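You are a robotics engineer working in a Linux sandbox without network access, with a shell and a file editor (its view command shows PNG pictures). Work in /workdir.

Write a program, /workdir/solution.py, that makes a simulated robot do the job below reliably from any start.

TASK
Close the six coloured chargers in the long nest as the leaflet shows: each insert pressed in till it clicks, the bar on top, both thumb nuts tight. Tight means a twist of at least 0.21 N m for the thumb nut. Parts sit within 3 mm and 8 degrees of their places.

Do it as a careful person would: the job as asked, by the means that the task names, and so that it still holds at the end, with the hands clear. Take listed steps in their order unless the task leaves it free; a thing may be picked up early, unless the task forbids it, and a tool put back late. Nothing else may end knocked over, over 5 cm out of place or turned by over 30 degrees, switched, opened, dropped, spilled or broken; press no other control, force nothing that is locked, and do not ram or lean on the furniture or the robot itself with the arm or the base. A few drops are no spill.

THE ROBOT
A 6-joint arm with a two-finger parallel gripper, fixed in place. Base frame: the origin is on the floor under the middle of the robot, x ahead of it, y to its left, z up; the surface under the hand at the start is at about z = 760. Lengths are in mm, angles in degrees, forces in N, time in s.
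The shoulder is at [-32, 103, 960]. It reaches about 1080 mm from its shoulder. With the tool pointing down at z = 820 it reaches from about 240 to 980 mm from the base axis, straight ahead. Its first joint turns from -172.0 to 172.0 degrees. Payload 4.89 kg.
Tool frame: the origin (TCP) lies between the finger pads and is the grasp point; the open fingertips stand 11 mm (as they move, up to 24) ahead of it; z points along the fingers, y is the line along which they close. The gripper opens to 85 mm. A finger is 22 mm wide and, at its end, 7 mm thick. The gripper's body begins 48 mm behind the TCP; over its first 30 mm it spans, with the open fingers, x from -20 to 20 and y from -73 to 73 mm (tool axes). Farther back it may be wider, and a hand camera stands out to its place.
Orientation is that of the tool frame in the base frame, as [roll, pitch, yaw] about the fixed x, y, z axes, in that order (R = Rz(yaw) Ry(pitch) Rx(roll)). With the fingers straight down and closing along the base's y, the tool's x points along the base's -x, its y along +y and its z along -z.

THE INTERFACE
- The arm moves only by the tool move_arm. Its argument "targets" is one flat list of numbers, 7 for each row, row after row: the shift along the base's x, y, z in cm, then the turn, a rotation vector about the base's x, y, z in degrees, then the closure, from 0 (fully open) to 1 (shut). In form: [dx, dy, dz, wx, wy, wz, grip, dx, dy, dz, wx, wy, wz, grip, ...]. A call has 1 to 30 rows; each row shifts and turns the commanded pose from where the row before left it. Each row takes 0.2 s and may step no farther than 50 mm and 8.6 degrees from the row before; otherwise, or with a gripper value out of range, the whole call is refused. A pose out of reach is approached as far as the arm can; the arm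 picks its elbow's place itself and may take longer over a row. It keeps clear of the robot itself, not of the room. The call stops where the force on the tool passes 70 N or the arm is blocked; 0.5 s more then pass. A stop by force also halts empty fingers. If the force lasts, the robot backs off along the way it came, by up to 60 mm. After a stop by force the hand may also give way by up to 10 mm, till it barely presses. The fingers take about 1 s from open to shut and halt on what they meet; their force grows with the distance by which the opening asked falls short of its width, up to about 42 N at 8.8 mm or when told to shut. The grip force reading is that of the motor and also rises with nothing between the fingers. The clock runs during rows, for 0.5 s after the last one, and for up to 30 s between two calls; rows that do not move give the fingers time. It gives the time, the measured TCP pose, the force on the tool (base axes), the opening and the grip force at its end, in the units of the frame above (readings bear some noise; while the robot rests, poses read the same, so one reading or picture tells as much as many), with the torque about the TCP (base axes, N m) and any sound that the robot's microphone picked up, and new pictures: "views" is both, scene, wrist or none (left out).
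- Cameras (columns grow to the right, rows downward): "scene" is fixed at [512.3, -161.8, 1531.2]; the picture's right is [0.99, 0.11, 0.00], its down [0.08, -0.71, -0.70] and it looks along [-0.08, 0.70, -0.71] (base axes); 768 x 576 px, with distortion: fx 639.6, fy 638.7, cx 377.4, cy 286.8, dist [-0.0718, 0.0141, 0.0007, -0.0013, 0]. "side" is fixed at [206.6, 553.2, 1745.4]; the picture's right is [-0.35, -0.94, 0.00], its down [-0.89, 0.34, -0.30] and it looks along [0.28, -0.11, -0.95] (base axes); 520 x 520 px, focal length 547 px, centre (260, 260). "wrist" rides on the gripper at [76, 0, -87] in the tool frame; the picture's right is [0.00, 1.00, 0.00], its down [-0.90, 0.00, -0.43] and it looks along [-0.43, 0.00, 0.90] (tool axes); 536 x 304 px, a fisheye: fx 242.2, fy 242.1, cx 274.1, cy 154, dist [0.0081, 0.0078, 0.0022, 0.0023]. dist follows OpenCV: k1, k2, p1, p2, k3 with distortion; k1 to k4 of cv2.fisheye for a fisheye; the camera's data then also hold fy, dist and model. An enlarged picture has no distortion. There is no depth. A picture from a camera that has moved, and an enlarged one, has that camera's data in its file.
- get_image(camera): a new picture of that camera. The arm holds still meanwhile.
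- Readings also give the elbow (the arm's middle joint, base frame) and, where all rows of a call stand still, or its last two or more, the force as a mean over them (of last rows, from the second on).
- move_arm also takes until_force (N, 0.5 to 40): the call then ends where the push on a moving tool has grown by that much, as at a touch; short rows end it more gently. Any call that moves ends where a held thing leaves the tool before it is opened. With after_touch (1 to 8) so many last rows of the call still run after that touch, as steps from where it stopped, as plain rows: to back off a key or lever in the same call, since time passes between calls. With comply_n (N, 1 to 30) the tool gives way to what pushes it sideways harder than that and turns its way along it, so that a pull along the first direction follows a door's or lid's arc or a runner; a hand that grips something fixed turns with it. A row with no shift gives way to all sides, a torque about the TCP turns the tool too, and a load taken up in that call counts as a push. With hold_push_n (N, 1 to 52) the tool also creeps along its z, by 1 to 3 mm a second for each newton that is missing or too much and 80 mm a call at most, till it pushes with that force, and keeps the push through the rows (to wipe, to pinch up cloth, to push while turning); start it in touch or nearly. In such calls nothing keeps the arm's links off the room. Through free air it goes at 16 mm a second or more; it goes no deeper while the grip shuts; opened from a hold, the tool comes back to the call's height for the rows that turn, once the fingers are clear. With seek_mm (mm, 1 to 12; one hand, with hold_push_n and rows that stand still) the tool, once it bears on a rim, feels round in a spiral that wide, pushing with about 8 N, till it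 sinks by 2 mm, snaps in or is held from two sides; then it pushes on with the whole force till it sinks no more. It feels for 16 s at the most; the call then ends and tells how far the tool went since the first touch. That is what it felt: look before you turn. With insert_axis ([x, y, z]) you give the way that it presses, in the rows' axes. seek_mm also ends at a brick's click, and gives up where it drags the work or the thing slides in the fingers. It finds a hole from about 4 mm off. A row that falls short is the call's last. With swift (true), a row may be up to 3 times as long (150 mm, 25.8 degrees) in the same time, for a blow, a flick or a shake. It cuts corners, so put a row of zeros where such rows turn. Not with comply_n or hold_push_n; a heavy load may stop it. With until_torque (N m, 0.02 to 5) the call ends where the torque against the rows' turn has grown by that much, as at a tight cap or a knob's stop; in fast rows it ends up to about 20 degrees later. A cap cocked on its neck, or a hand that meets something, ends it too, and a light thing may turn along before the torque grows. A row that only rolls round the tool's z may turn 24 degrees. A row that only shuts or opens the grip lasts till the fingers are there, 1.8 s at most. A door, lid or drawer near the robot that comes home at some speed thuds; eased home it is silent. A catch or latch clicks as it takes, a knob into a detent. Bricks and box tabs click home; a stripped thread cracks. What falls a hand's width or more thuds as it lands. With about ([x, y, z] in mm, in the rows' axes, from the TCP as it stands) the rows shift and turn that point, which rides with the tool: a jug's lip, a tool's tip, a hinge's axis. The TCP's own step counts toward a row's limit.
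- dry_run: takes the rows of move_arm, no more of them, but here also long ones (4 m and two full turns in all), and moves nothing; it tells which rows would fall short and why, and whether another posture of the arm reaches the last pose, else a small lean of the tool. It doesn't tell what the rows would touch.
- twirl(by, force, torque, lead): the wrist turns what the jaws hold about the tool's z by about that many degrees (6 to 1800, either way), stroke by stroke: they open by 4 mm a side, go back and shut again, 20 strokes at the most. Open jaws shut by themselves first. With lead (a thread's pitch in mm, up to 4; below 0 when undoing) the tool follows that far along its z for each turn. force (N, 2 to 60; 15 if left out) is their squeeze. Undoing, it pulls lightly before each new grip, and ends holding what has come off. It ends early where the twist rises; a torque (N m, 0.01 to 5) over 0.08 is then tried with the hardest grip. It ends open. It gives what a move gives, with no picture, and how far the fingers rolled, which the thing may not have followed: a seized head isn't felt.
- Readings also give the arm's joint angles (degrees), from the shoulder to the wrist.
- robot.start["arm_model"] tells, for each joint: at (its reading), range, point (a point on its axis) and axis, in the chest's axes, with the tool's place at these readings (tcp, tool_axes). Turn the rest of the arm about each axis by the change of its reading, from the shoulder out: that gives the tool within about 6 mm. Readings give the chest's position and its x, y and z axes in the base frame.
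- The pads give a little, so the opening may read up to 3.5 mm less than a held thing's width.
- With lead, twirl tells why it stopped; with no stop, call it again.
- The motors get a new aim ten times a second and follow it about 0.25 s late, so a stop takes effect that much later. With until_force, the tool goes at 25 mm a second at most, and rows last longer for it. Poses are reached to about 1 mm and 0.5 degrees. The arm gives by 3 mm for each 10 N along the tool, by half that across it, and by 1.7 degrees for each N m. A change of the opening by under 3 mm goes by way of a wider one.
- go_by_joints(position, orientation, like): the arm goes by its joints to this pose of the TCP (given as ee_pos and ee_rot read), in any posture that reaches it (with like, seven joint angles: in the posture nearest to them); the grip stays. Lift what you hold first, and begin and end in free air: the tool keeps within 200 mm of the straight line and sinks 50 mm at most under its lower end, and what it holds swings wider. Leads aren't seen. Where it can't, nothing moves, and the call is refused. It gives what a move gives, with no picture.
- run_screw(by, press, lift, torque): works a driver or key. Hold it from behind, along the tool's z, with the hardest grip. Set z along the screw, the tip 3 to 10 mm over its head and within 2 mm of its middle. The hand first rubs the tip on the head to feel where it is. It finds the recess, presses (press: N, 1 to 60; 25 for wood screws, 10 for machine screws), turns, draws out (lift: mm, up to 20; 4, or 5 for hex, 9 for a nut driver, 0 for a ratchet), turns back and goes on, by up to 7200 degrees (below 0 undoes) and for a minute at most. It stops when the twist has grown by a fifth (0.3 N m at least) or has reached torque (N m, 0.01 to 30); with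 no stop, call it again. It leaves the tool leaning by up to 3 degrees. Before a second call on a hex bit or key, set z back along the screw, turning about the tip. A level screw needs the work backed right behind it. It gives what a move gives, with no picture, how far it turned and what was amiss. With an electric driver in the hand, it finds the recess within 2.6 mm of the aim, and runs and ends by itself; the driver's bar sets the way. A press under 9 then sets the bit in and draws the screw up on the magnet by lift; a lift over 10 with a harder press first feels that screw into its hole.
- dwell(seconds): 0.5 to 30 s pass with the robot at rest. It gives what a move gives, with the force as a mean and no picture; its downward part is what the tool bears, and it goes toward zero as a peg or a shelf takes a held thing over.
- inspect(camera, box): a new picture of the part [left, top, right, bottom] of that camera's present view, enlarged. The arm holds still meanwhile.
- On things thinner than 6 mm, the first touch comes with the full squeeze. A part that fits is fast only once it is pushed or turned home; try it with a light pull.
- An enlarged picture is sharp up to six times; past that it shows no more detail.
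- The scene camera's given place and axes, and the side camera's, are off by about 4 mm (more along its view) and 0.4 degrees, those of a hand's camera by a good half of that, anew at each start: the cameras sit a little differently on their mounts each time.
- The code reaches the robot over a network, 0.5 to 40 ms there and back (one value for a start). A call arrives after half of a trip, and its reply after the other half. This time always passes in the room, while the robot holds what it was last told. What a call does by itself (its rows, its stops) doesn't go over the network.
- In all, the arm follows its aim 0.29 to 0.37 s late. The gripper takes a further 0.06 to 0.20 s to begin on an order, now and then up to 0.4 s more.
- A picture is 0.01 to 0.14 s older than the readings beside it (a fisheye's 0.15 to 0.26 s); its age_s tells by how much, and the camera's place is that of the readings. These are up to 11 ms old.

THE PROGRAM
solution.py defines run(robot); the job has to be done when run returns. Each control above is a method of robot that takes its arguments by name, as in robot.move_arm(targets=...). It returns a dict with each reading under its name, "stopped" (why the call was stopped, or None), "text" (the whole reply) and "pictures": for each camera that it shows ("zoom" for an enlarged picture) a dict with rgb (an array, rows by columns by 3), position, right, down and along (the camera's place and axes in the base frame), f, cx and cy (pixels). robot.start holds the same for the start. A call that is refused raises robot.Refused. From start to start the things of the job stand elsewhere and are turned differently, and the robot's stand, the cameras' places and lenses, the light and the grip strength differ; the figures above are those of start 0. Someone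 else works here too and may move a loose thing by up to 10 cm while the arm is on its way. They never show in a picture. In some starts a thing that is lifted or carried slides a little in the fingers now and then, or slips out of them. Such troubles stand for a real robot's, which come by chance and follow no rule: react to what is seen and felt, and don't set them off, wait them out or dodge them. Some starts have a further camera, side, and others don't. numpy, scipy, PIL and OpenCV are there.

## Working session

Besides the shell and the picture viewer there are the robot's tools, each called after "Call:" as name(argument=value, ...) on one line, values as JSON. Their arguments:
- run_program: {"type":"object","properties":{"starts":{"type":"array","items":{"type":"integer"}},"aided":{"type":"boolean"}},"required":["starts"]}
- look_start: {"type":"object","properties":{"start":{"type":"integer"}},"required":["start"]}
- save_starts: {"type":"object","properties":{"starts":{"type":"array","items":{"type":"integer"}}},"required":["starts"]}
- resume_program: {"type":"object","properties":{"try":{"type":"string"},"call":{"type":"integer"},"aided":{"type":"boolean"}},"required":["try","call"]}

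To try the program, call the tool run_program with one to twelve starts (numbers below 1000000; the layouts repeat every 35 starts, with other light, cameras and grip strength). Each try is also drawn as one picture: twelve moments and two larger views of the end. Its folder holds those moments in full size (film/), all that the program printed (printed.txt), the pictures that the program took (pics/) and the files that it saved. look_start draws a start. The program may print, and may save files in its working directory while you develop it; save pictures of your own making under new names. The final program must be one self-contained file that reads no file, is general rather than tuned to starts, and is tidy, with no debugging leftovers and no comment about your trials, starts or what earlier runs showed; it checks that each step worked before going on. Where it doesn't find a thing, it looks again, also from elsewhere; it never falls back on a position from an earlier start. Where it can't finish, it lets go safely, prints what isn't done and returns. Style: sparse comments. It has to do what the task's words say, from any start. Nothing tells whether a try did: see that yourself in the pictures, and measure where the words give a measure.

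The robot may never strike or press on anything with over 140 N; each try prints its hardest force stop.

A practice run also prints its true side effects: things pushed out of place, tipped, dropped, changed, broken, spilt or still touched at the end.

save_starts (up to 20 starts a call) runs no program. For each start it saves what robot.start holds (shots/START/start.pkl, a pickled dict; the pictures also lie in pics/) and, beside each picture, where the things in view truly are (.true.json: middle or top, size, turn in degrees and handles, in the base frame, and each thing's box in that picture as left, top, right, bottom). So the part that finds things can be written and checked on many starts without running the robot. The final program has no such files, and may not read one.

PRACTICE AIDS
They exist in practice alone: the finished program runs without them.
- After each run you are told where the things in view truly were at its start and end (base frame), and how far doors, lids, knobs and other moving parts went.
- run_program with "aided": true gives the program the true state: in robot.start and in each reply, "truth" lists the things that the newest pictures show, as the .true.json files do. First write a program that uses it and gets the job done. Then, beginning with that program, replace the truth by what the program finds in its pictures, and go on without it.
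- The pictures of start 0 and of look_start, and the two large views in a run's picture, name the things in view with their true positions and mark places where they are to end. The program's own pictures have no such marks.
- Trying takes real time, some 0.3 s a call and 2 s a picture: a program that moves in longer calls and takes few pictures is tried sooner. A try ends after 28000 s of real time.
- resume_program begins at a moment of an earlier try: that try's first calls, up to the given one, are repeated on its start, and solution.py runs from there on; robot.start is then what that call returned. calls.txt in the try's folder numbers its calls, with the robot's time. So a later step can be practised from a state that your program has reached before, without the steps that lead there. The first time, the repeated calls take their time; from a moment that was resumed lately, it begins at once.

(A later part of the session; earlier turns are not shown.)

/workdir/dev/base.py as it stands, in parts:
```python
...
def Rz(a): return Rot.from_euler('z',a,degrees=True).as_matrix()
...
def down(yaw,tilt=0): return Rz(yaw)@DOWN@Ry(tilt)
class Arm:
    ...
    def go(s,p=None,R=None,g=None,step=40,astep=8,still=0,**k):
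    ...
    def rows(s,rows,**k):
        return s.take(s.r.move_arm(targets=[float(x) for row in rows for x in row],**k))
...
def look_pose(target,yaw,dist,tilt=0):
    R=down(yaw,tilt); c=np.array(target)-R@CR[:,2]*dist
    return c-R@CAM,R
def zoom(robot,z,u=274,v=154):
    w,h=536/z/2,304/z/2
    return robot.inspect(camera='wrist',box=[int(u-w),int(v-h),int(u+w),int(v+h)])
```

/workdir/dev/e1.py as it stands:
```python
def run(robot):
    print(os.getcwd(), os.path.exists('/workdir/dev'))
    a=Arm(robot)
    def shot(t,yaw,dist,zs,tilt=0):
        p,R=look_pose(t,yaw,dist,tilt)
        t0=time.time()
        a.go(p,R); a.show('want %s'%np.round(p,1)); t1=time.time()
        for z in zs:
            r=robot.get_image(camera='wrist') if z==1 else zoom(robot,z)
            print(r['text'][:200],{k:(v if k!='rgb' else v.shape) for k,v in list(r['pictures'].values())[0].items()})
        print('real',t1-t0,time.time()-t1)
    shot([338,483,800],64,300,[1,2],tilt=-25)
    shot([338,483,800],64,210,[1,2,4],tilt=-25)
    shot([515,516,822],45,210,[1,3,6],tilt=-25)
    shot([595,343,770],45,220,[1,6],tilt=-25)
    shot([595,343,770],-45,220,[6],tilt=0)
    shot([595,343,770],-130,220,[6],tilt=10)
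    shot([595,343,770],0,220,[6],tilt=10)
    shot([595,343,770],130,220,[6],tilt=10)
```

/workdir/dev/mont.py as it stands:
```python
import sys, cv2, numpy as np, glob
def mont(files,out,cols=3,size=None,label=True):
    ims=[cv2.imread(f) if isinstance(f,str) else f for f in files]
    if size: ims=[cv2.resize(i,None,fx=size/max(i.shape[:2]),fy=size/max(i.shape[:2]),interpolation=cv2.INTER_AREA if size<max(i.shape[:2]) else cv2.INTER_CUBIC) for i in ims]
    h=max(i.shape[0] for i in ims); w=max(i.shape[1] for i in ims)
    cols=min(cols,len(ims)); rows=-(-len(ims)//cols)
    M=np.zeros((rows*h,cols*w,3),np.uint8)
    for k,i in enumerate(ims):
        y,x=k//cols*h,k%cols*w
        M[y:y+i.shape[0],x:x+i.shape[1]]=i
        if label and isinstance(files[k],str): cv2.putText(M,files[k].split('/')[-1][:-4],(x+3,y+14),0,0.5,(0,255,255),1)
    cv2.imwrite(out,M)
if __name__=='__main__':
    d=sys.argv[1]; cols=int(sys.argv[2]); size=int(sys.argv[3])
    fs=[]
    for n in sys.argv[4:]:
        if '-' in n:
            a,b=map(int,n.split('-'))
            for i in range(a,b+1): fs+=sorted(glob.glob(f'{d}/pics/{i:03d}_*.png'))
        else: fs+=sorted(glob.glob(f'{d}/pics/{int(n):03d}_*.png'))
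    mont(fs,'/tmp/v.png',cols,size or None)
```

View /tmp/v.png

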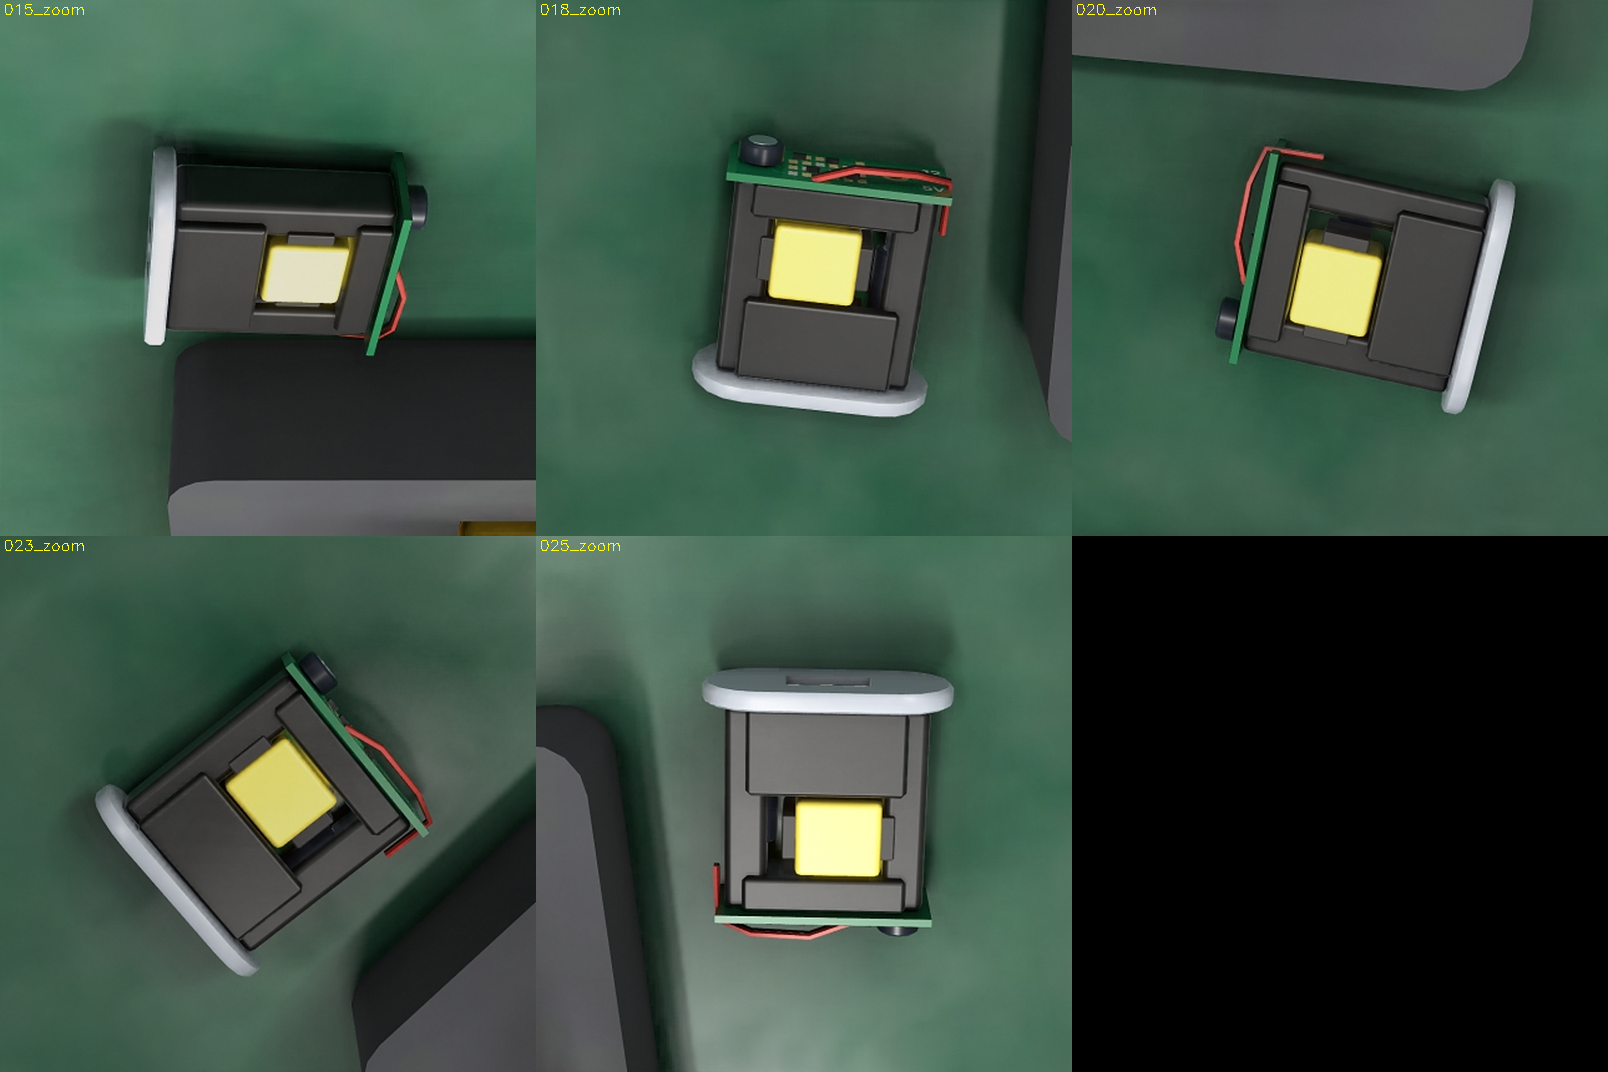

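```bash
cd /workdir; cat > dev/e2.py <<'EOF'
def run(robot):
    a=Arm(robot); V=[]
    def keep(tag,r):
        p=list(r['pictures'].values())[0]; V.append(dict(tag=tag,pic=p,p=a.p.copy(),R=a.R.copy(),w=a.last['width']))
        return r
    def shot(tag,t,yaw,dist,zs,tilt=0):
        p,R=look_pose(t,yaw,dist,tilt)
        a.go(p,R,still=3)
        for z in zs:
            keep(tag,robot.get_image(camera='wrist') if z==1 else zoom(robot,z))
    def P(t): print(t,a.last['time'],a.last['ee_pos'],a.last['ee_rot'],a.last['contact_force'],a.last['width'],a.last['finger_force'])
    a.go([400,300,900],down(30)); P('go')
    for i in range(3): a.rows([[0]*7]); P('zero')
    for d in (.05,.05,.05,.05,-.05,-.05,-.05,-.05,.2,-.2,1,-1):
        a.rows([[d,0,0,0,0,0,0]]); P('dx %g'%(d*10))
    for d in (.05,.05,.05,-.05,-.05,-.05,1,-1):
        a.rows([[0,0,d,0,0,0,0]]); P('dz %g'%(d*10))
    for d in (.3,.3,-.3,-.3):
        a.rows([[0,0,0,d,0,0,0]]); P('wx %g'%(d))
    a.go([450,200,950],down(-30),step=15,astep=4); P('slow go')
    for i in range(2): a.rows([[0]*7]); P('zero')
    a.go([400,300,900],down(30)); P('go')
    for i in range(2): a.rows([[0]*7]); P('zero')
    r=robot.inspect(camera='wrist',box=[300,180,400,280]); print(r.keys(),{k:(v if k!='rgb' else v.shape) for k,v in r['pictures']['zoom'].items()})
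    r=robot.get_image(camera='wrist'); print({k:(v if k!='rgb' else v.shape) for k,v in r['pictures']['wrist'].items()})
    sc=robot.start['pictures']['scene']
    def scene_zoom(tag,X,half):
        d=np.array(X)-sc['position']; z=d@sc['along']; u=sc['cx']+sc['f']*(d@sc['right'])/z; v=sc['cy']+sc['f']*(d@sc['down'])/z
        h=half*sc['f']/z
        keep(tag,robot.inspect(camera='scene',box=[int(u-h*4/3),int(v-h),int(u+h*4/3),int(v+h)]))
    # gripper seen square-on by the scene camera
    al=np.array(sc['along']); ri=np.array(sc['right']); dn=np.array(sc['down'])
    X=np.array([470,230,1050.])
    a.go(X,down(96),still=2)
    for g in (0,.35,.7,1):
        a.rows([[0]*6+[g]]); a.g=g; P('grip %g'%g); scene_zoom('grip',X+[0,0,40],110)
        keep('fing',robot.get_image(camera='wrist'))
    a.go(X,down(6),still=2); scene_zoom('grip',X+[0,0,60],130)
    a.go(X,down(-84),g=0,still=2); scene_zoom('grip',X+[0,0,60],130)
    N=np.array([338,483,800.]); ex=Rz(-26)@[1,0,0]
    for yaw,tilt in ((64,25),(-26,25),(-116,10),(154,0),(64,-15),(10,-5),(100,35)):
        shot('nest',N,yaw,260,[2.5],tilt)
    for s in (-1,1):
        for yaw,tilt in ((64,25),(64,-20),(-26,0),(154,0)):
            shot('stud',N+ex*s*130+[0,0,15],yaw,220,[4],tilt)
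    for yaw,tilt in ((45,25),(45,-15),(-45,0),(135,0)):
        shot('cas',[515,516,822],yaw,200,[6],tilt)
        shot('ins',[626,498,809],yaw,200,[6],tilt)
    for yaw,tilt in ((36,25),(36,-25),(126,-25)):
        shot('cas2',[703,316,790],yaw,240,[5],tilt)
    for yaw,tilt in ((45,25),(45,-15),(-45,0)):
        shot('nut',[665,413,800],yaw,200,[6],tilt)
        shot('bar',[624+100,593-100,798],yaw,200,[5],tilt)
    shot('tray',[570,540,790],45,420,[1,2],15)
    pickle.dump(V,open('views.pkl','wb'))
EOF
cat dev/base.py dev/e2.py > solution.py
```

```text
(no output)
```

Call:
run_program(starts=[0])

```text
start 0: the program ran to its end; ended at 159 s after 120 calls; force stops 0; side effects: none; picture: runs/004_start0/film.png
truly, at the start (base frame, mm): closing nest middle [338.0, 483.0, 806.0], turned -26.0 degrees; blue casing middle [703.0, 316.0, 788.0], turned 126.0 degrees; red casing middle [439.0, 712.0, 788.0], turned -119.0 degrees; yellow casing middle [515.0, 516.0, 793.0], turned 45.0 degrees; yellow casing middle [612.0, 419.0, 793.0], turned 45.0 degrees; blue casing middle [482.0, 549.0, 793.0], turned 45.0 degrees; red casing middle [547.0, 484.0, 793.0], turned 45.0 degrees; clamp bar middle [624.0, 593.0, 792.0], turned -45.0 degrees; power insert middle [669.0, 649.0, 767.0], turned 144.0 degrees; power insert middle [529.0, 595.0, 789.0], turned 45.0 degrees; power insert middle [561.0, 563.0, 789.0], turned 45.0 degrees; power insert middle [595.0, 343.0, 767.0], turned 38.0 degrees; power insert middle [626.0, 498.0, 789.0], turned 45.0 degrees; power insert middle [659.0, 465.0, 789.0], turned 45.0 degrees; thumb nut middle [414.0, 590.0, 796.0], turned 100.0 degrees; thumb nut middle [665.0, 413.0, 793.0], turned -45.0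 degrees
truly, at the end (base frame, mm): closing nest middle [338.0, 483.0, 806.0], turned -26.0 degrees; blue casing middle [703.0, 316.0, 788.0], turned 126.0 degrees; red casing middle [439.0, 712.0, 788.0], turned -119.0 degrees; yellow casing middle [515.0, 516.0, 793.0], turned 45.0 degrees; yellow casing middle [612.0, 419.0, 793.0], turned 45.0 degrees; blue casing middle [482.0, 549.0, 793.0], turned 45.0 degrees; red casing middle [547.0, 484.0, 793.0], turned 45.0 degrees; clamp bar middle [624.0, 593.0, 792.0], turned -45.0 degrees; power insert middle [669.0, 649.0, 767.0], turned 144.0 degrees; power insert middle [529.0, 595.0, 789.0], turned 45.0 degrees; power insert middle [561.0, 563.0, 789.0], turned 45.0 degrees; power insert middle [595.0, 343.0, 767.0], turned 38.0 degrees; power insert middle [626.0, 498.0, 789.0], turned 45.0 degrees; power insert middle [659.0, 465.0, 789.0], turned 45.0 degrees; thumb nut middle [414.0, 590.0, 796.0], turned 100.0 degrees; thumb nut middle [665.0, 413.0, 793.0], turned -45.0 degrees
8, 1.5, 0.0] 85.1 0.2
dz 0.5 16.8 [400.6, 300.0, 900.4] [-179.9, 0.0, -150.0] [0.0, 0.1, 0.1] 85.1 0.1
dz 0.5 17.7 [400.5, 300.0, 901.2] [-179.9, 0.0, -150.0] [0.5, -0.2, 0.7] 85.1 0.0
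dz 0.5 18.6 [399.6, 300.0, 901.5] [-179.9, 0.0, -150.0] [0.1, 0.3, 0.5] 85.1 0.1
dz -0.5 19.5 [399.6, 300.0, 901.5] [-179.9, 0.0, -150.0] [0.3, 0.3, 1.1] 85.1 0.1
dz -0.5 20.4 [400.5, 300.1, 901.4] [-179.9, 0.0, -150.0] [-0.5, -0.2, 0.6] 85.1 0.1
dz -0.5 21.4 [400.7, 300.1, 900.2] [-179.9, 0.0, -150.0] [-0.7, -0.2, 0.4] 85.1 0.0
dz 10 22.3 [400.9, 299.3, 910.7] [-179.9, 0.0, -150.0] [1.0, -0.4, 0.5] 85.1 0.1
dz -10 23.2 [401.0, 299.5, 900.6] [-179.9, 0.0, -150.0] [-0.6, 0.1, 0.1] 85.1 0.1
wx 0.3 24.1 [401.0, 299.5, 900.6] [179.6, 0.2, -150.0] [0.1, 0.5, 0.5] 85.1 0.1
wx 0.3 25.0 [401.0, 299.4, 900.6] [179.6, 0.2, -150.0] [-0.1, 0.7, 0.8] 85.1 0.1
wx -0.3 26.0 [401.0, 299.4, 900.6] [179.6, 0.2, -150.0] [-0.5, 0.1, -0.5] 85.1 0.0
wx -0.3 26.9 [401.0, 299.5, 900.6] [-179.9, 0.0, -150.0] [0.2, -0.3, -0.1] 85.1 0.0
slow go 30.8 [450.3, 200.6, 950.0] [179.5, 0.1, 150.3] [0.2, 0.7, 0.0] 85.1 0.0
zero 31.7 [450.2, 200.6, 949.9] [179.6, 0.1, 150.0] [-0.2, 0.0, 1.0] 85.1 0.1
zero 32.6 [450.2, 200.6, 950.0] [179.6, 0.1, 149.9] [-0.5, -0.5, -0.9] 85.1 0.0
go 35.0 [398.5, 300.0, 900.8] [-179.7, 0.0, -149.9] [-0.3, 0.7, 0.2] 85.1 0.0
zero 35.9 [398.6, 300.0, 900.9] [-179.7, 0.0, -150.0] [-0.4, -0.1, -0.4] 85.1 0.1
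zero 36.8 [398.6, 300.0, 900.9] [-179.7, 0.0, -150.0] [1.3, 0.7, 0.3] 85.1 0.0
dict_keys(['stopped', 'text', '4.21 times; it has an f, cx and cy of its own', 'pictures']) {'position': array([332.7, 262.2, 987.1]), 'right': array([-0.4994,  0.8664, -0.0055]), 'down': array([0.7805, 0.4526, 0.4312]), 'along': array([ 0.3761,  0.2111, -0.9022]), 'f': 1020.5, 'cx': -110.1, 'cy': -110.7, 'age_s': 0.22, 'rgb': (536, 536, 3)}
{'position': array([332.7, 262.2, 987.1]), 'right': array([-0.4994,  0.8663, -0.0055]), 'down': array([0.7805, 0.4526, 0.4312]), 'along': array([ 0.3761,  0.2111, -0.9022]), 'f': 242.2, 'cx': 274.1, 'cy': 154.0, 'fy': 242.1, 'dist': array([0.0081, 0.0078, 0.0022, 0.0023]), 'model': 'fisheye', 'age_s': 0.217, 'rgb': (304, 536, 3)}
grip 0 40.7 [469.9, 229.2, 1050.4] [-179.9, -0.3, -84.1] [-0.4, -0.4, -0.1] 85.1 0.1
grip 0.35 42.1 [469.9, 229.2, 1050.4] [-179.9, -0.3, -84.1] [0.8, -0.7, 0.1] 55.3 0.1
grip 0.7 43.8 [469.9, 229.2, 1050.4] [-179.9, -0.3, -84.1] [0.8, 1.5, 0.3] 25.2 0.0
grip 1 45.2 [469.9, 229.2, 1050.4] [-179.9, -0.3, -84.1] [-0.5, -0.3, -0.4] 0.0 31.3
```

```bash
cd /workdir; cat runs/004_start0/printed.txt; ls runs/004_start0/pics | grep png | tr '\n' ' '
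```

```text
go 2.0 [400.7, 302.0, 900.2] [-179.9, 0.0, -150.0] [0.5, -0.5, 0.1] 85.1 0.0
zero 2.9 [400.7, 302.2, 900.3] [-179.9, 0.0, -150.0] [0.4, 0.9, 0.2] 85.1 0.0
zero 3.9 [400.7, 302.3, 900.3] [-179.9, 0.0, -150.0] [0.0, 0.1, 0.2] 85.1 0.1
zero 4.8 [400.7, 302.3, 900.3] [-179.9, 0.0, -150.0] [-0.1, 0.4, -0.5] 85.1 0.1
dx 0.5 5.7 [400.7, 302.2, 900.3] [-179.9, 0.0, -150.0] [-0.3, -0.2, -0.5] 85.1 0.1
dx 0.5 6.6 [401.8, 301.6, 900.3] [-179.9, 0.0, -150.0] [-0.5, -0.3, -0.5] 85.1 0.1
dx 0.5 7.5 [401.6, 300.3, 900.6] [-179.9, 0.0, -150.0] [-0.8, -0.8, 0.0] 85.1 0.1
dx 0.5 8.5 [401.6, 300.3, 900.5] [-179.9, 0.0, -150.0] [-0.3, 0.9, -1.1] 85.1 0.0
dx -0.5 9.4 [401.6, 300.3, 900.5] [-179.9, 0.0, -150.0] [0.6, 0.7, -0.3] 85.1 0.0
dx -0.5 10.3 [400.5, 300.3, 900.3] [-179.9, 0.0, -150.0] [-0.1, 0.0, 0.7] 85.1 0.0
dx -0.5 11.2 [400.5, 300.3, 900.4] [-179.9, 0.0, -150.0] [0.2, -0.7, 0.0] 85.1 0.2
dx -0.5 12.2 [399.8, 300.2, 900.4] [-179.9, 0.0, -150.0] [0.0, 0.1, -0.6] 85.1 0.0
dx 2 13.1 [401.7, 300.4, 900.4] [-179.9, 0.0, -150.0] [-0.5, 0.8, 0.0] 85.1 0.0
dx -2 14.0 [400.2, 300.1, 900.3] [-179.9, 0.0, -150.0] [0.2, -0.1, 0.1] 85.1 0.1
dx 10 14.9 [409.3, 300.1, 900.4] [-179.9, 0.0, -150.0] [-0.2, 0.0, 0.1] 85.1 0.0
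dx -10 15.8 [399.6, 300.2, 900.3] [-179.9, 0.0, -150.0] [-0.8, 1.5, 0.0] 85.1 0.2
dz 0.5 16.8 [400.6, 300.0, 900.4] [-179.9, 0.0, -150.0] [0.0, 0.1, 0.1] 85.1 0.1
dz 0.5 17.7 [400.5, 300.0, 901.2] [-179.9, 0.0, -150.0] [0.5, -0.2, 0.7] 85.1 0.0
dz 0.5 18.6 [399.6, 300.0, 901.5] [-179.9, 0.0, -150.0] [0.1, 0.3, 0.5] 85.1 0.1
dz -0.5 19.5 [399.6, 300.0, 901.5] [-179.9, 0.0, -150.0] [0.3, 0.3, 1.1] 85.1 0.1
dz -0.5 20.4 [400.5, 300.1, 901.4] [-179.9, 0.0, -150.0] [-0.5, -0.2, 0.6] 85.1 0.1
dz -0.5 21.4 [400.7, 300.1, 900.2] [-179.9, 0.0, -150.0] [-0.7, -0.2, 0.4] 85.1 0.0
dz 10 22.3 [400.9, 299.3, 910.7] [-179.9, 0.0, -150.0] [1.0, -0.4, 0.5] 85.1 0.1
dz -10 23.2 [401.0, 299.5, 900.6] [-179.9, 0.0, -150.0] [-0.6, 0.1, 0.1] 85.1 0.1
wx 0.3 24.1 [401.0, 299.5, 900.6] [179.6, 0.2, -150.0] [0.1, 0.5, 0.5] 85.1 0.1
wx 0.3 25.0 [401.0, 299.4, 900.6] [179.6, 0.2, -150.0] [-0.1, 0.7, 0.8] 85.1 0.1
wx -0.3 26.0 [401.0, 299.4, 900.6] [179.6, 0.2, -150.0] [-0.5, 0.1, -0.5] 85.1 0.0
wx -0.3 26.9 [401.0, 299.5, 900.6] [-179.9, 0.0, -150.0] [0.2, -0.3, -0.1] 85.1 0.0
slow go 30.8 [450.3, 200.6, 950.0] [179.5, 0.1, 150.3] [0.2, 0.7, 0.0] 85.1 0.0
zero 31.7 [450.2, 200.6, 949.9] [179.6, 0.1, 150.0] [-0.2, 0.0, 1.0] 85.1 0.1
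zero 32.6 [450.2, 200.6, 950.0] [179.6, 0.1, 149.9] [-0.5, -0.5, -0.9] 85.1 0.0
go 35.0 [398.5, 300.0, 900.8] [-179.7, 0.0, -149.9] [-0.3, 0.7, 0.2] 85.1 0.0
zero 35.9 [398.6, 300.0, 900.9] [-179.7, 0.0, -150.0] [-0.4, -0.1, -0.4] 85.1 0.1
zero 36.8 [398.6, 300.0, 900.9] [-179.7, 0.0, -150.0] [1.3, 0.7, 0.3] 85.1 0.0
dict_keys(['stopped', 'text', '4.21 times; it has an f, cx and cy of its own', 'pictures']) {'position': array([332.7, 262.2, 987.1]), 'right': array([-0.4994,  0.8664, -0.0055]), 'down': array([0.7805, 0.4526, 0.4312]), 'along': array([ 0.3761,  0.2111, -0.9022]), 'f': 1020.5, 'cx': -110.1, 'cy': -110.7, 'age_s': 0.22, 'rgb': (536, 536, 3)}
{'position': array([332.7, 262.2, 987.1]), 'right': array([-0.4994,  0.8663, -0.0055]), 'down': array([0.7805, 0.4526, 0.4312]), 'along': array([ 0.3761,  0.2111, -0.9022]), 'f': 242.2, 'cx': 274.1, 'cy': 154.0, 'fy': 242.1, 'dist': array([0.0081, 0.0078, 0.0022, 0.0023]), 'model': 'fisheye', 'age_s': 0.217, 'rgb': (304, 536, 3)}
grip 0 40.7 [469.9, 229.2, 1050.4] [-179.9, -0.3, -84.1] [-0.4, -0.4, -0.1] 85.1 0.1
grip 0.35 42.1 [469.9, 229.2, 1050.4] [-179.9, -0.3, -84.1] [0.8, -0.7, 0.1] 55.3 0.1
grip 0.7 43.8 [469.9, 229.2, 1050.4] [-179.9, -0.3, -84.1] [0.8, 1.5, 0.3] 25.2 0.0
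grip 1 45.2 [469.9, 229.2, 1050.4] [-179.9, -0.3, -84.1] [-0.5, -0.3, -0.4] 0.0 31.3
000_scene.png 000_side.png 000_wrist.png 041_zoom.png 042_wrist.png 045_zoom.png 046_wrist.png 049_zoom.png 050_wrist.png 052_zoom.png 053_wrist.png 055_zoom.png 056_wrist.png 059_zoom.png 061_zoom.png 064_zoom.png 066_zoom.png 069_zoom.png 071_zoom.png 073_zoom.png 076_zoom.png 078_zoom.png 081_zoom.png 083_zoom.png 086_zoom.png 088_zoom.png 091_zoom.png 093_zoom.png 096_zoom.png 099_zoom.png 101_zoom.png 104_zoom.png 106_zoom.png 108_zoom.png 111_zoom.png 113_zoom.png 115_zoom.png 117_zoom.png 120_zoom.png 122_zoom.png 124_zoom.png 127_zoom.png 129_zoom.png 131_zoom.png 133_zoom.png 136_zoom.png 138_zoom.png 140_wrist.png 141_zoom.png 
```

```bash
cd /workdir; python3 dev/mont.py runs/004_start0 3 560 45 49 52 55 59 61 46 53 56
```

```text
(no output)
```

View /tmp/v.png

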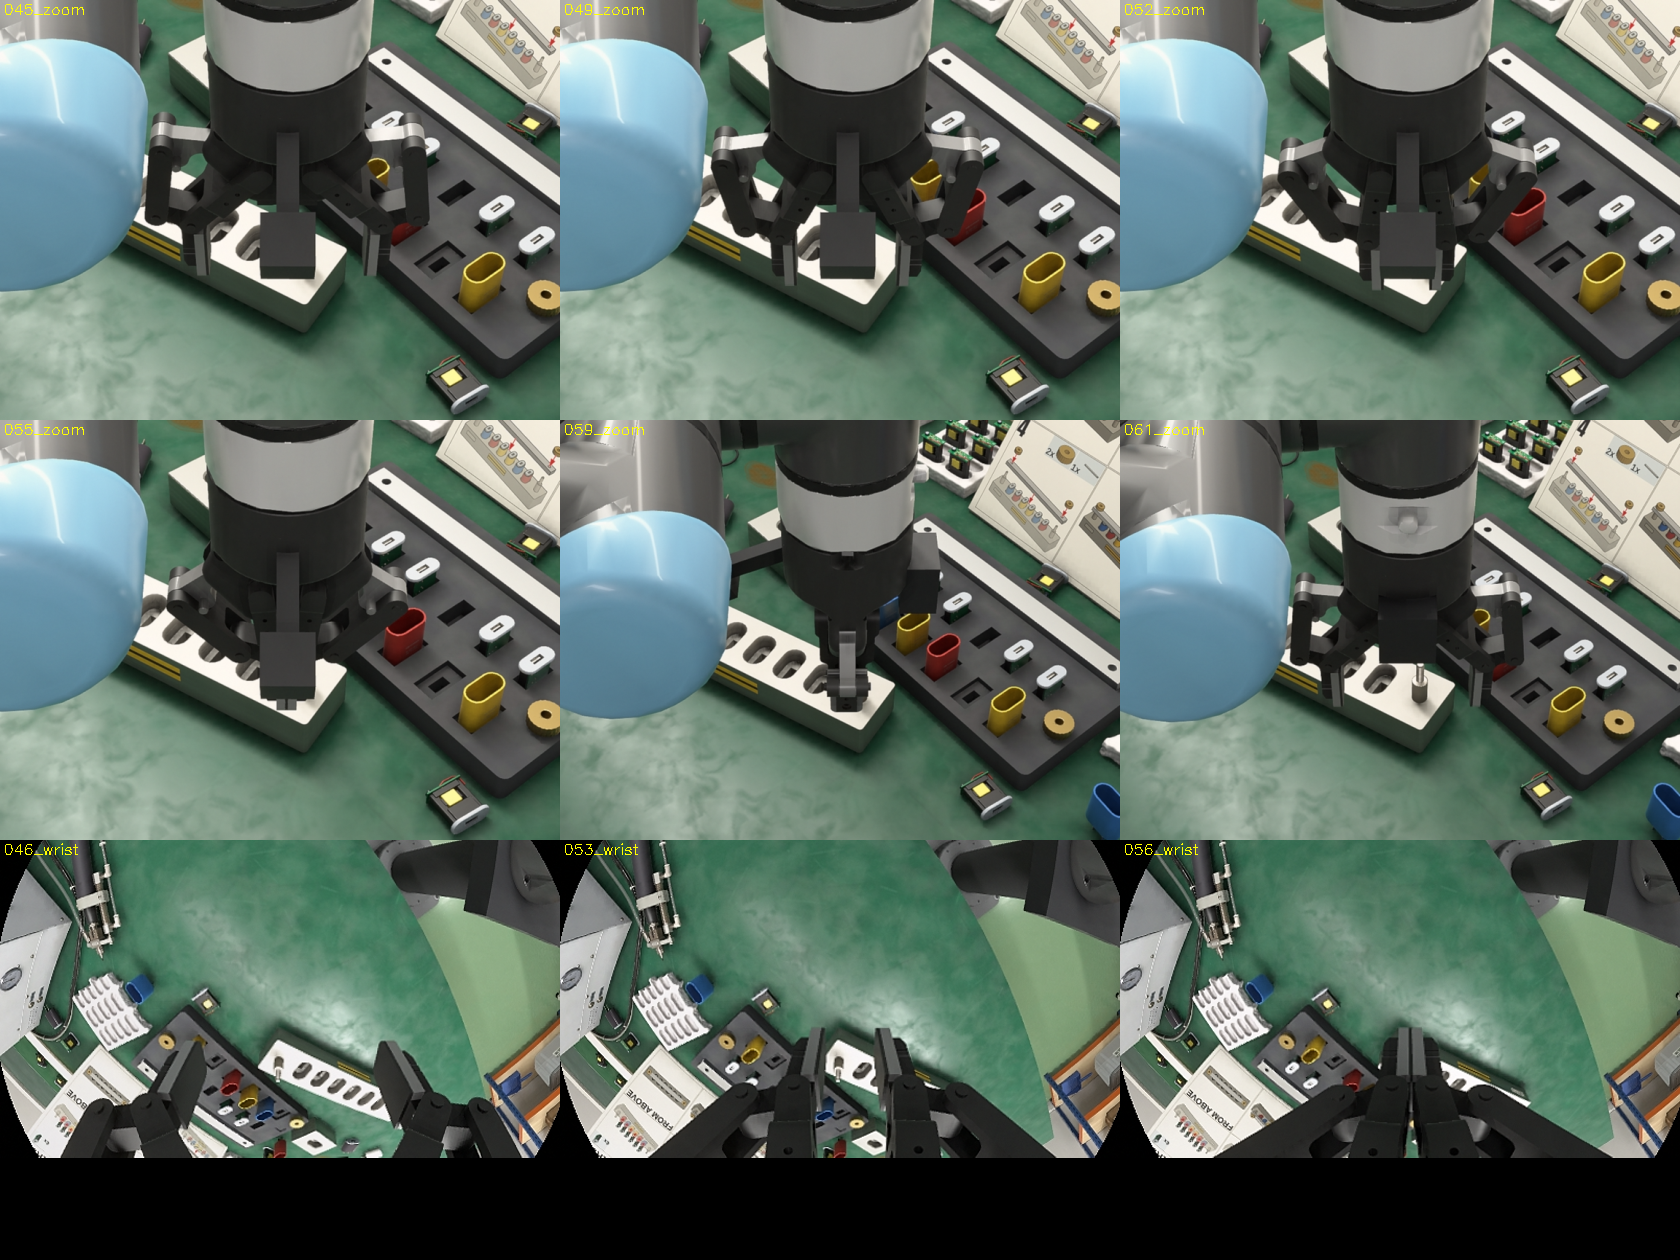

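```bash
cd /workdir; python3 dev/mont.py runs/004_start0 4 400 64 71 78 81 83 96 99 101 108 111 113 117 120 122 127 129 131 133 140 141
```

```text
(no output)
```

View /tmp/v.png

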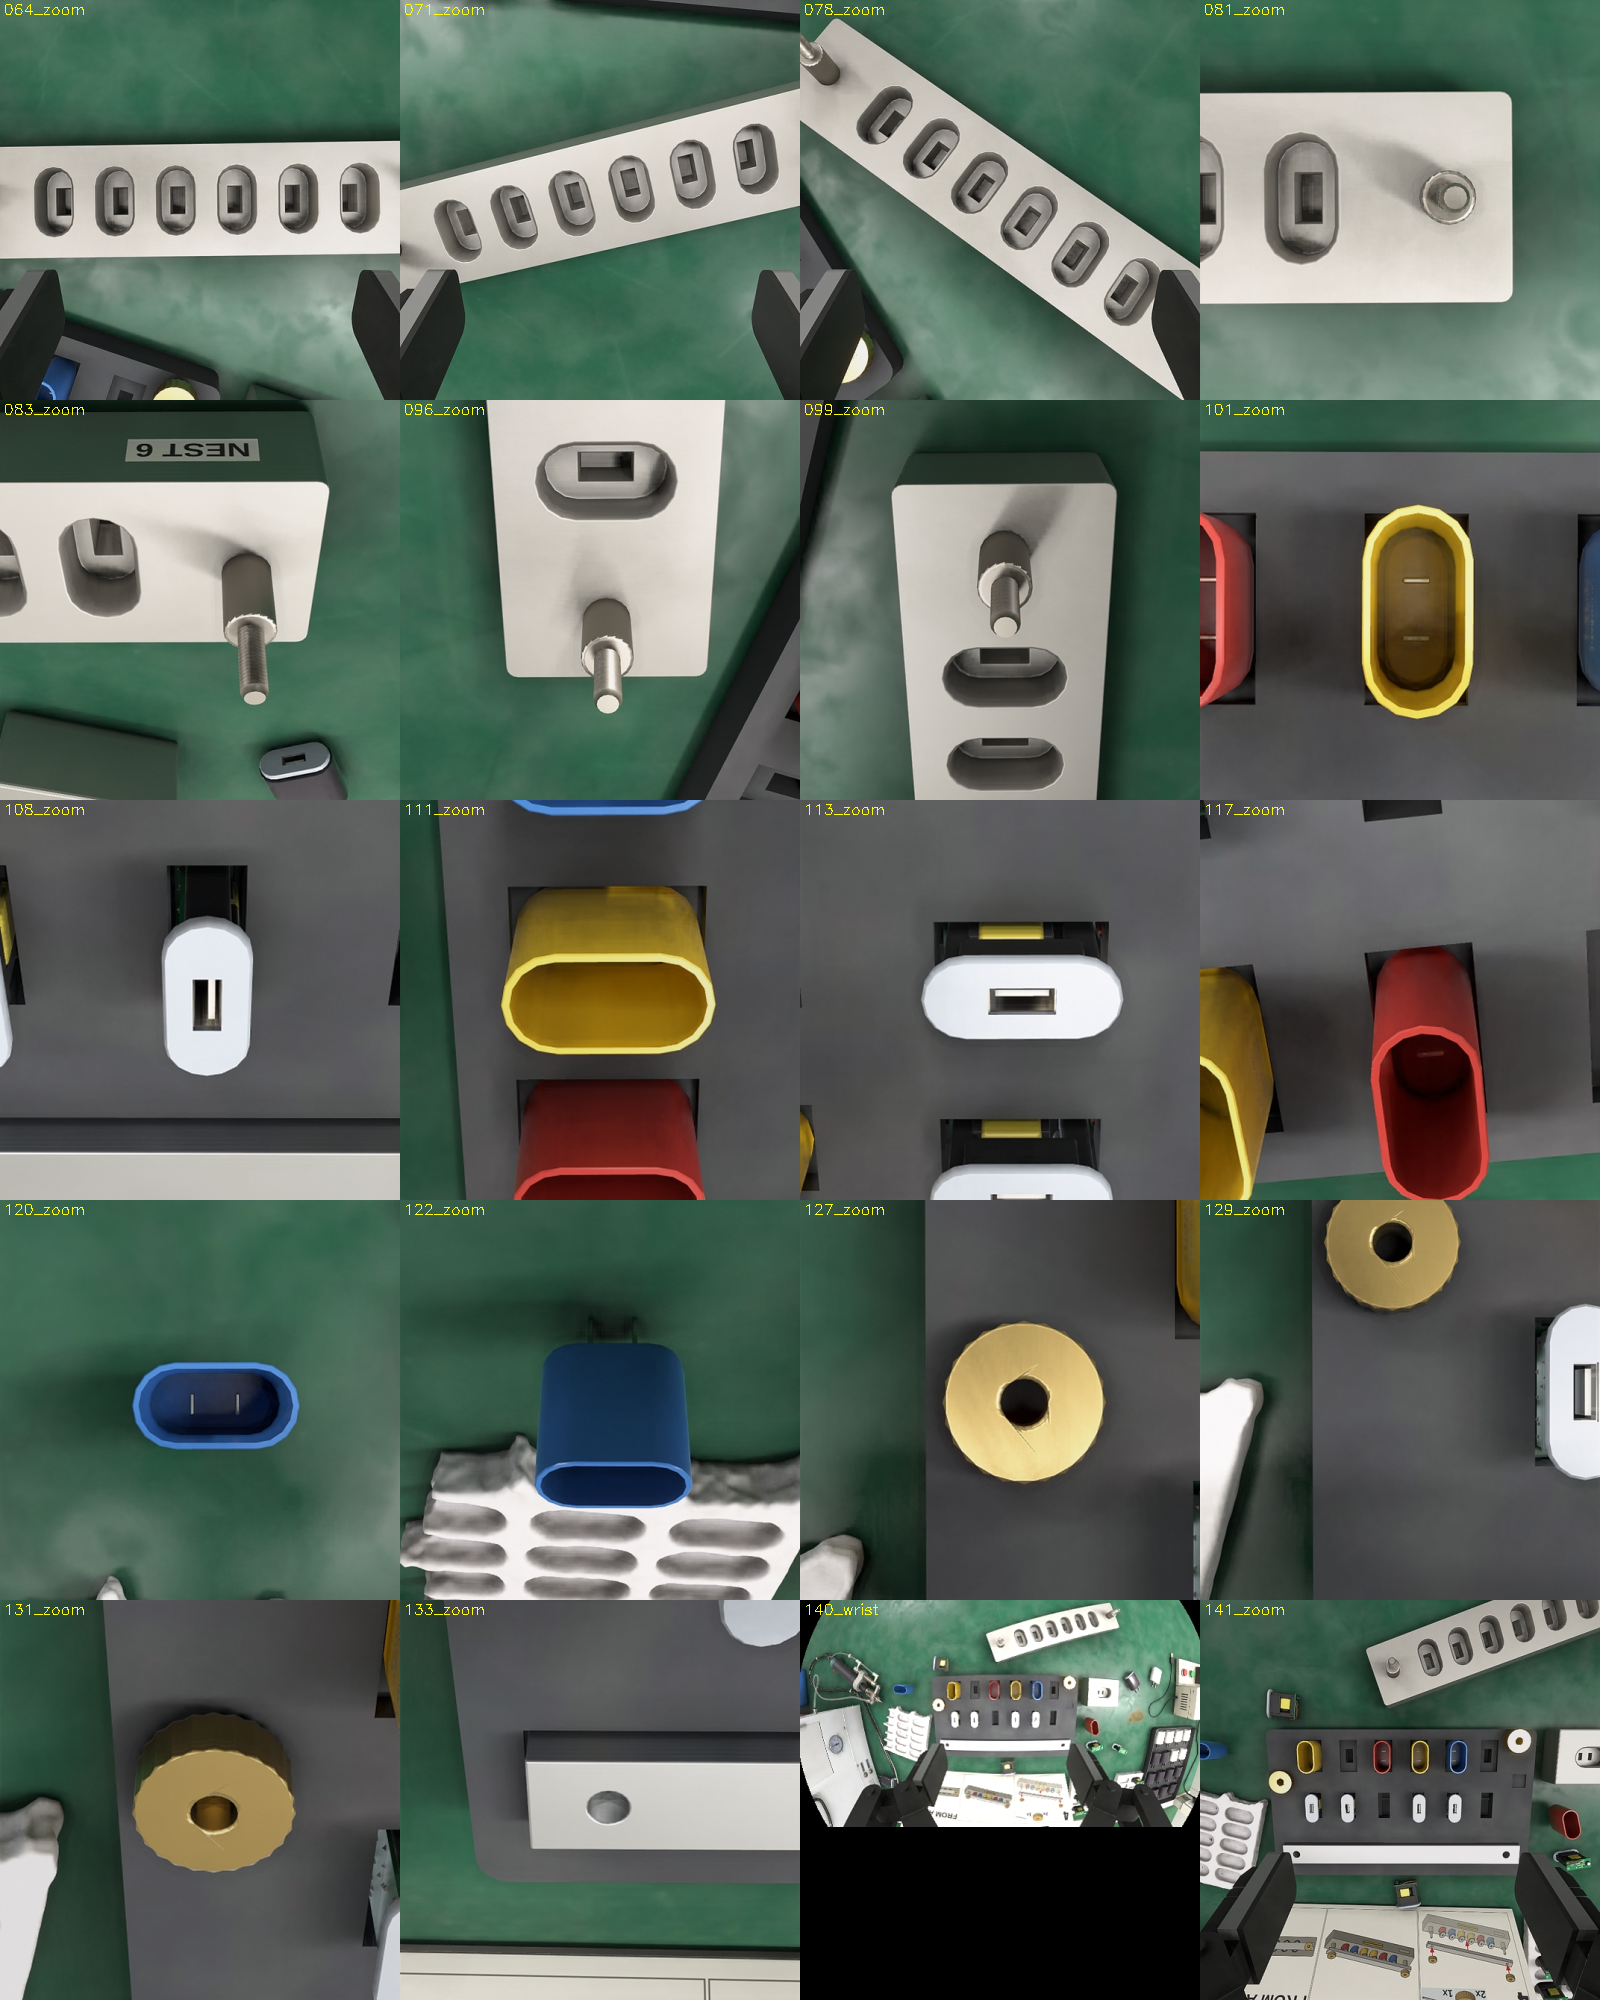

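```bash
cd /workdir; cat > dev/vis0.py <<'EOF'
import numpy as np, cv2, pickle
from scipy.spatial.transform import Rotation as Rot
from scipy.optimize import least_squares
from scipy.ndimage import gaussian_filter1d
def Rz(a): return Rot.from_euler('z',a,degrees=True).as_matrix()
def rv(w): return Rot.from_rotvec(w,degrees=True).as_matrix()
class View:
    def __init__(s,pic):
        s.pic=pic; s.rgb=pic['rgb'].astype(np.float32); s.P=np.array(pic['position'],float)
        A=np.array([pic['right'],pic['down'],pic['along']],float).T; u,_,vt=np.linalg.svd(A); s.A=u@vt
        s.f=pic['f']; s.c=np.array([pic['cx'],pic['cy']])
    def proj(s,X,m=np.zeros(7)):
        q=(np.asarray(X)-s.P-s.A@m[:3])@(s.A@rv(m[3:6]))
        return q[...,:2]/q[...,2:]*s.f*(1+m[6]/100)+s.c+(m[7:9] if len(m)>7 else 0)
    def ray(s,uv,m=np.zeros(7)):
        d=np.r_[(np.array(uv)-s.c)/s.f,1]; return s.P+s.A@m[:3], s.A@rv(m[3:6])@d
    def on(s,uv,z,m=np.zeros(7)):
        o,d=s.ray(uv,m); return o+d*(z-o[2])/d[2]
def stadium(L,W,n=48):
    a=(L-W)/2; r=W/2; per=4*a+2*np.pi*r; P=[];N=[]
    for t in (np.arange(n)+.5)/n*per:
        sg=1
        if t>=per/2: t-=per/2; sg=-1
        if t<2*a: p=np.array([a-t,r]); nn=np.array([0,1.])
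        else:
            th=np.pi/2+(t-2*a)/r; nn=np.array([np.cos(th),np.sin(th)]); p=np.array([-a,0])+r*nn
        P.append([*(sg*p),0]); N.append([*(sg*nn),0])
    return np.array(P),np.array(N)
def edges(v,X,N,T,reach,m,sign=0,img=None):
    uv=v.proj(X,m); t=v.proj(X+.1*T,m)-uv; n=t[:,::-1]*[1,-1]; n/=np.linalg.norm(n,axis=1)[:,None]
    n*=np.sign(np.sum(n*(v.proj(X+.1*N,m)-uv),1))[:,None]
    s=np.arange(-reach,reach+.1,.5); G=(uv[:,None]+s[None,:,None]*n[:,None]).astype(np.float32)
    img=v.rgb.mean(2) if img is None else img
    pr=cv2.remap(img,G[...,0],G[...,1],cv2.INTER_LINEAR,borderMode=cv2.BORDER_REPLICATE)
    g=gaussian_filter1d(pr,1.5,axis=1,order=1,mode='nearest'); g=np.abs(g) if sign==0 else g*sign
    k=np.clip(g.argmax(1),1,len(s)-2); i=np.arange(len(k)); a,b,c=g[i,k-1],g[i,k],g[i,k+1]
    off=s[k]+.5*np.clip((a-c)/(2*(a-2*b+c)-1e-9),-1,1)
    ok=(b>2)&(uv>5).all(1)&(uv<530).all(1)
    return uv+off[:,None]*n,n,ok
EOF
cat > /tmp/c.py <<'EOF'
import sys; sys.path.insert(0,'/workdir/dev')
from vis0 import *
D=pickle.load(open('/workdir/runs/004_start0/views.pkl','rb'))
for d in D[:1]+D[10:14]:
    v=View(d['pic']); print(d['tag'],np.round((v.P-d['p'])@d['R'],2),np.round(Rot.from_matrix(d['R'].T@v.A).as_euler('xyz',degrees=True),2))
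V=[View(d['pic']) for d in D if d['tag'] in('nest','stud')]
def model(x):
    Ps=[];Ns=[];S=[]
    for k in range(6):
        P,N=stadium(x[7],x[8],32); P=P@Rz(90).T+[(k-2.5)*x[6],0,0]; Ps.append(P); Ns.append(N@Rz(90).T); S+=[1]*32
    for sg in(-1,1):
        t=np.linspace(-155,155,40); Ps.append(np.c_[t,t*0+sg*x[10]/2,t*0]); Ns.append(np.tile([0,sg,0],(40,1))); S+=[-1]*40
        t=np.linspace(-28,28,12); Ps.append(np.c_[t*0+sg*x[9]/2,t,t*0]); Ns.append(np.tile([sg,0,0],(12,1))); S+=[-1]*12
    R=Rz(x[3])@rv([x[4],x[5],0]); P=np.vstack(Ps)@R.T+x[:3]; N=np.vstack(Ns)@R.T
    return P,N,np.cross(R[:,2],N),np.array(S)
for free in (6,7,9):
  x=np.array([338,483,800,-26,0,0,36,41,23,330,70]+[0.]*9)
  for reach in (16,12,8,4,3,3):
    P,N,T,S=model(x); E=[edges(v,P,N,T,reach,x[11:],S[:,None]) for v in V]
    def res(y):
        y=np.r_[y,np.zeros(9-free)]; P=model(y)[0]
        return np.concatenate([np.sum((v.proj(P[ok],y[11:])-q[ok])*n[ok],1) for v,(q,n,ok) in zip(V,E)])
    r=least_squares(res,x[:11+free],loss='cauchy',f_scale=reach/6,max_nfev=15); x[:11+free]=r.x
  print(np.round(x,2),np.median(np.abs(r.fun)))
  print([round(float(np.median(np.abs(np.sum((v.proj(model(x)[0][ok],x[11:])-q[ok])*n[ok],1)))),2) for v,(q,n,ok) in zip(V,E)])
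  np.save(f'/tmp/x{free}.npy',x)
EOF
python3 /tmp/c.py
```

```text
grip [ 395.8    -2.82 -478.73] [ 45.    -0.1  -90.25]
nest [ 75.59  -0.1  -86.62] [-2.543e+01 -3.000e-02  9.004e+01]
nest [ 7.517e+01 -6.000e-02 -8.615e+01] [-25.5   0.   90.1]
nest [ 7.574e+01 -3.000e-02 -8.637e+01] [-2.552e+01  5.000e-02  9.007e+01]
nest [ 75.53   0.34 -86.08] [-25.48   0.1   90.02]Traceback (most recent call last):
  File "/tmp/c.py", line 19, in <module>
    P,N,T,S=model(x); E=[edges(v,P,N,T,reach,x[11:],S[:,None]) for v in V]
                         ~~~~~^^^^^^^^^^^^^^^^^^^^^^^^^^^^^^^^
  File "/workdir/dev/vis0.py", line 35, in edges
    g=gaussian_filter1d(pr,1.5,axis=1,order=1,mode='nearest'); g=np.abs(g) if sign==0 else g*sign
                                                                              ^^^^^^^
ValueError: The truth value of an array with more than one element is ambiguous. Use a.any() or a.all()
```

```bash
cd /workdir; sed -i 's/g=np.abs(g) if sign==0 else g\*sign/g=np.abs(g) if np.all(sign==0) else g*sign/' dev/vis0.py; sed -i 's/for d in D\[:1\]+D\[10:14\]:/np.set_printoptions(suppress=True,linewidth=150)\nfor d in D[1:8:2]+D[10:26]:/' /tmp/c.py; python3 /tmp/c.py
```

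```text
fing [ 75.84  -0.   -86.1 ] [-25.5   -0.05  90.09]
fing [ 75.84  -0.   -86.1 ] [-25.5   -0.05  90.09]
fing [ 75.84  -0.   -86.1 ] [-25.5   -0.05  90.09]
fing [ 75.84  -0.   -86.1 ] [-25.5   -0.05  90.09]
nest [ 75.59  -0.1  -86.62] [-25.43  -0.03  90.04]
nest [ 75.17  -0.06 -86.15] [-25.5   0.   90.1]
nest [ 75.74  -0.03 -86.37] [-25.52   0.05  90.07]
nest [ 75.53   0.34 -86.08] [-25.48   0.1   90.02]
nest [ 75.43   0.23 -86.44] [-25.43   0.05  90.07]
nest [ 75.5   -0.3  -86.77] [-25.49  -0.    90.04]
nest [ 75.67  -0.04 -86.36] [-25.52   0.05  90.12]
stud [ 75.5   -0.15 -86.38] [-25.51   0.04  90.12]
stud [ 75.98  -0.2  -86.45] [-25.5   -0.01  90.02]
stud [ 75.5   -0.25 -86.46] [-25.56   0.03  90.06]
stud [ 75.41   0.04 -86.36] [-25.47   0.04  90.11]
stud [ 75.38  -0.05 -86.49] [-25.48   0.02  90.13]
stud [ 76.02  -0.02 -86.39] [-25.54  -0.09  90.1 ]
stud [ 75.5  -0.4 -86.3] [-25.53  -0.03  90.07]
stud [ 75.95   0.16 -86.47] [-25.42  -0.01  90.12]
cas [ 75.24  -0.24 -86.49] [-25.5   -0.06  90.06]
[338.02 482.44 801.12 -25.62   0.12   0.04  37.98  43.3   24.52 329.79  69.76  -1.49  -1.8    2.14  -0.21  -0.17  -0.13   0.     0.     0.  ] 0.2846040824358417
[0.39, 0.24, 0.24, 0.77, 0.23, 0.33, 0.13, 0.3, 0.22, 0.51, 0.77, 0.68, 0.2, 0.56, 0.18]
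[338.02 482.44 801.04 -25.62   0.19   0.04  37.97  43.3   24.52 329.85  69.76  -1.39  -1.85  -0.78  -0.22  -0.19  -0.13   1.22   0.     0.  ] 0.2771341239137999
[0.38, 0.25, 0.25, 0.76, 0.23, 0.29, 0.13, 0.26, 0.22, 0.58, 0.66, 0.68, 0.17, 0.71, 0.18]
[338.02 482.42 800.97 -25.61   0.07   0.05  37.98  43.31  24.52 329.89  69.77  -1.52  -1.33  -0.3   -0.01  -0.16  -0.14   1.     0.06  -1.03] 0.26224164756759666
[0.38, 0.2, 0.18, 0.65, 0.22, 0.33, 0.14, 0.12, 0.21, 0.33, 0.52, 0.83, 0.3, 0.63, 0.22]
```

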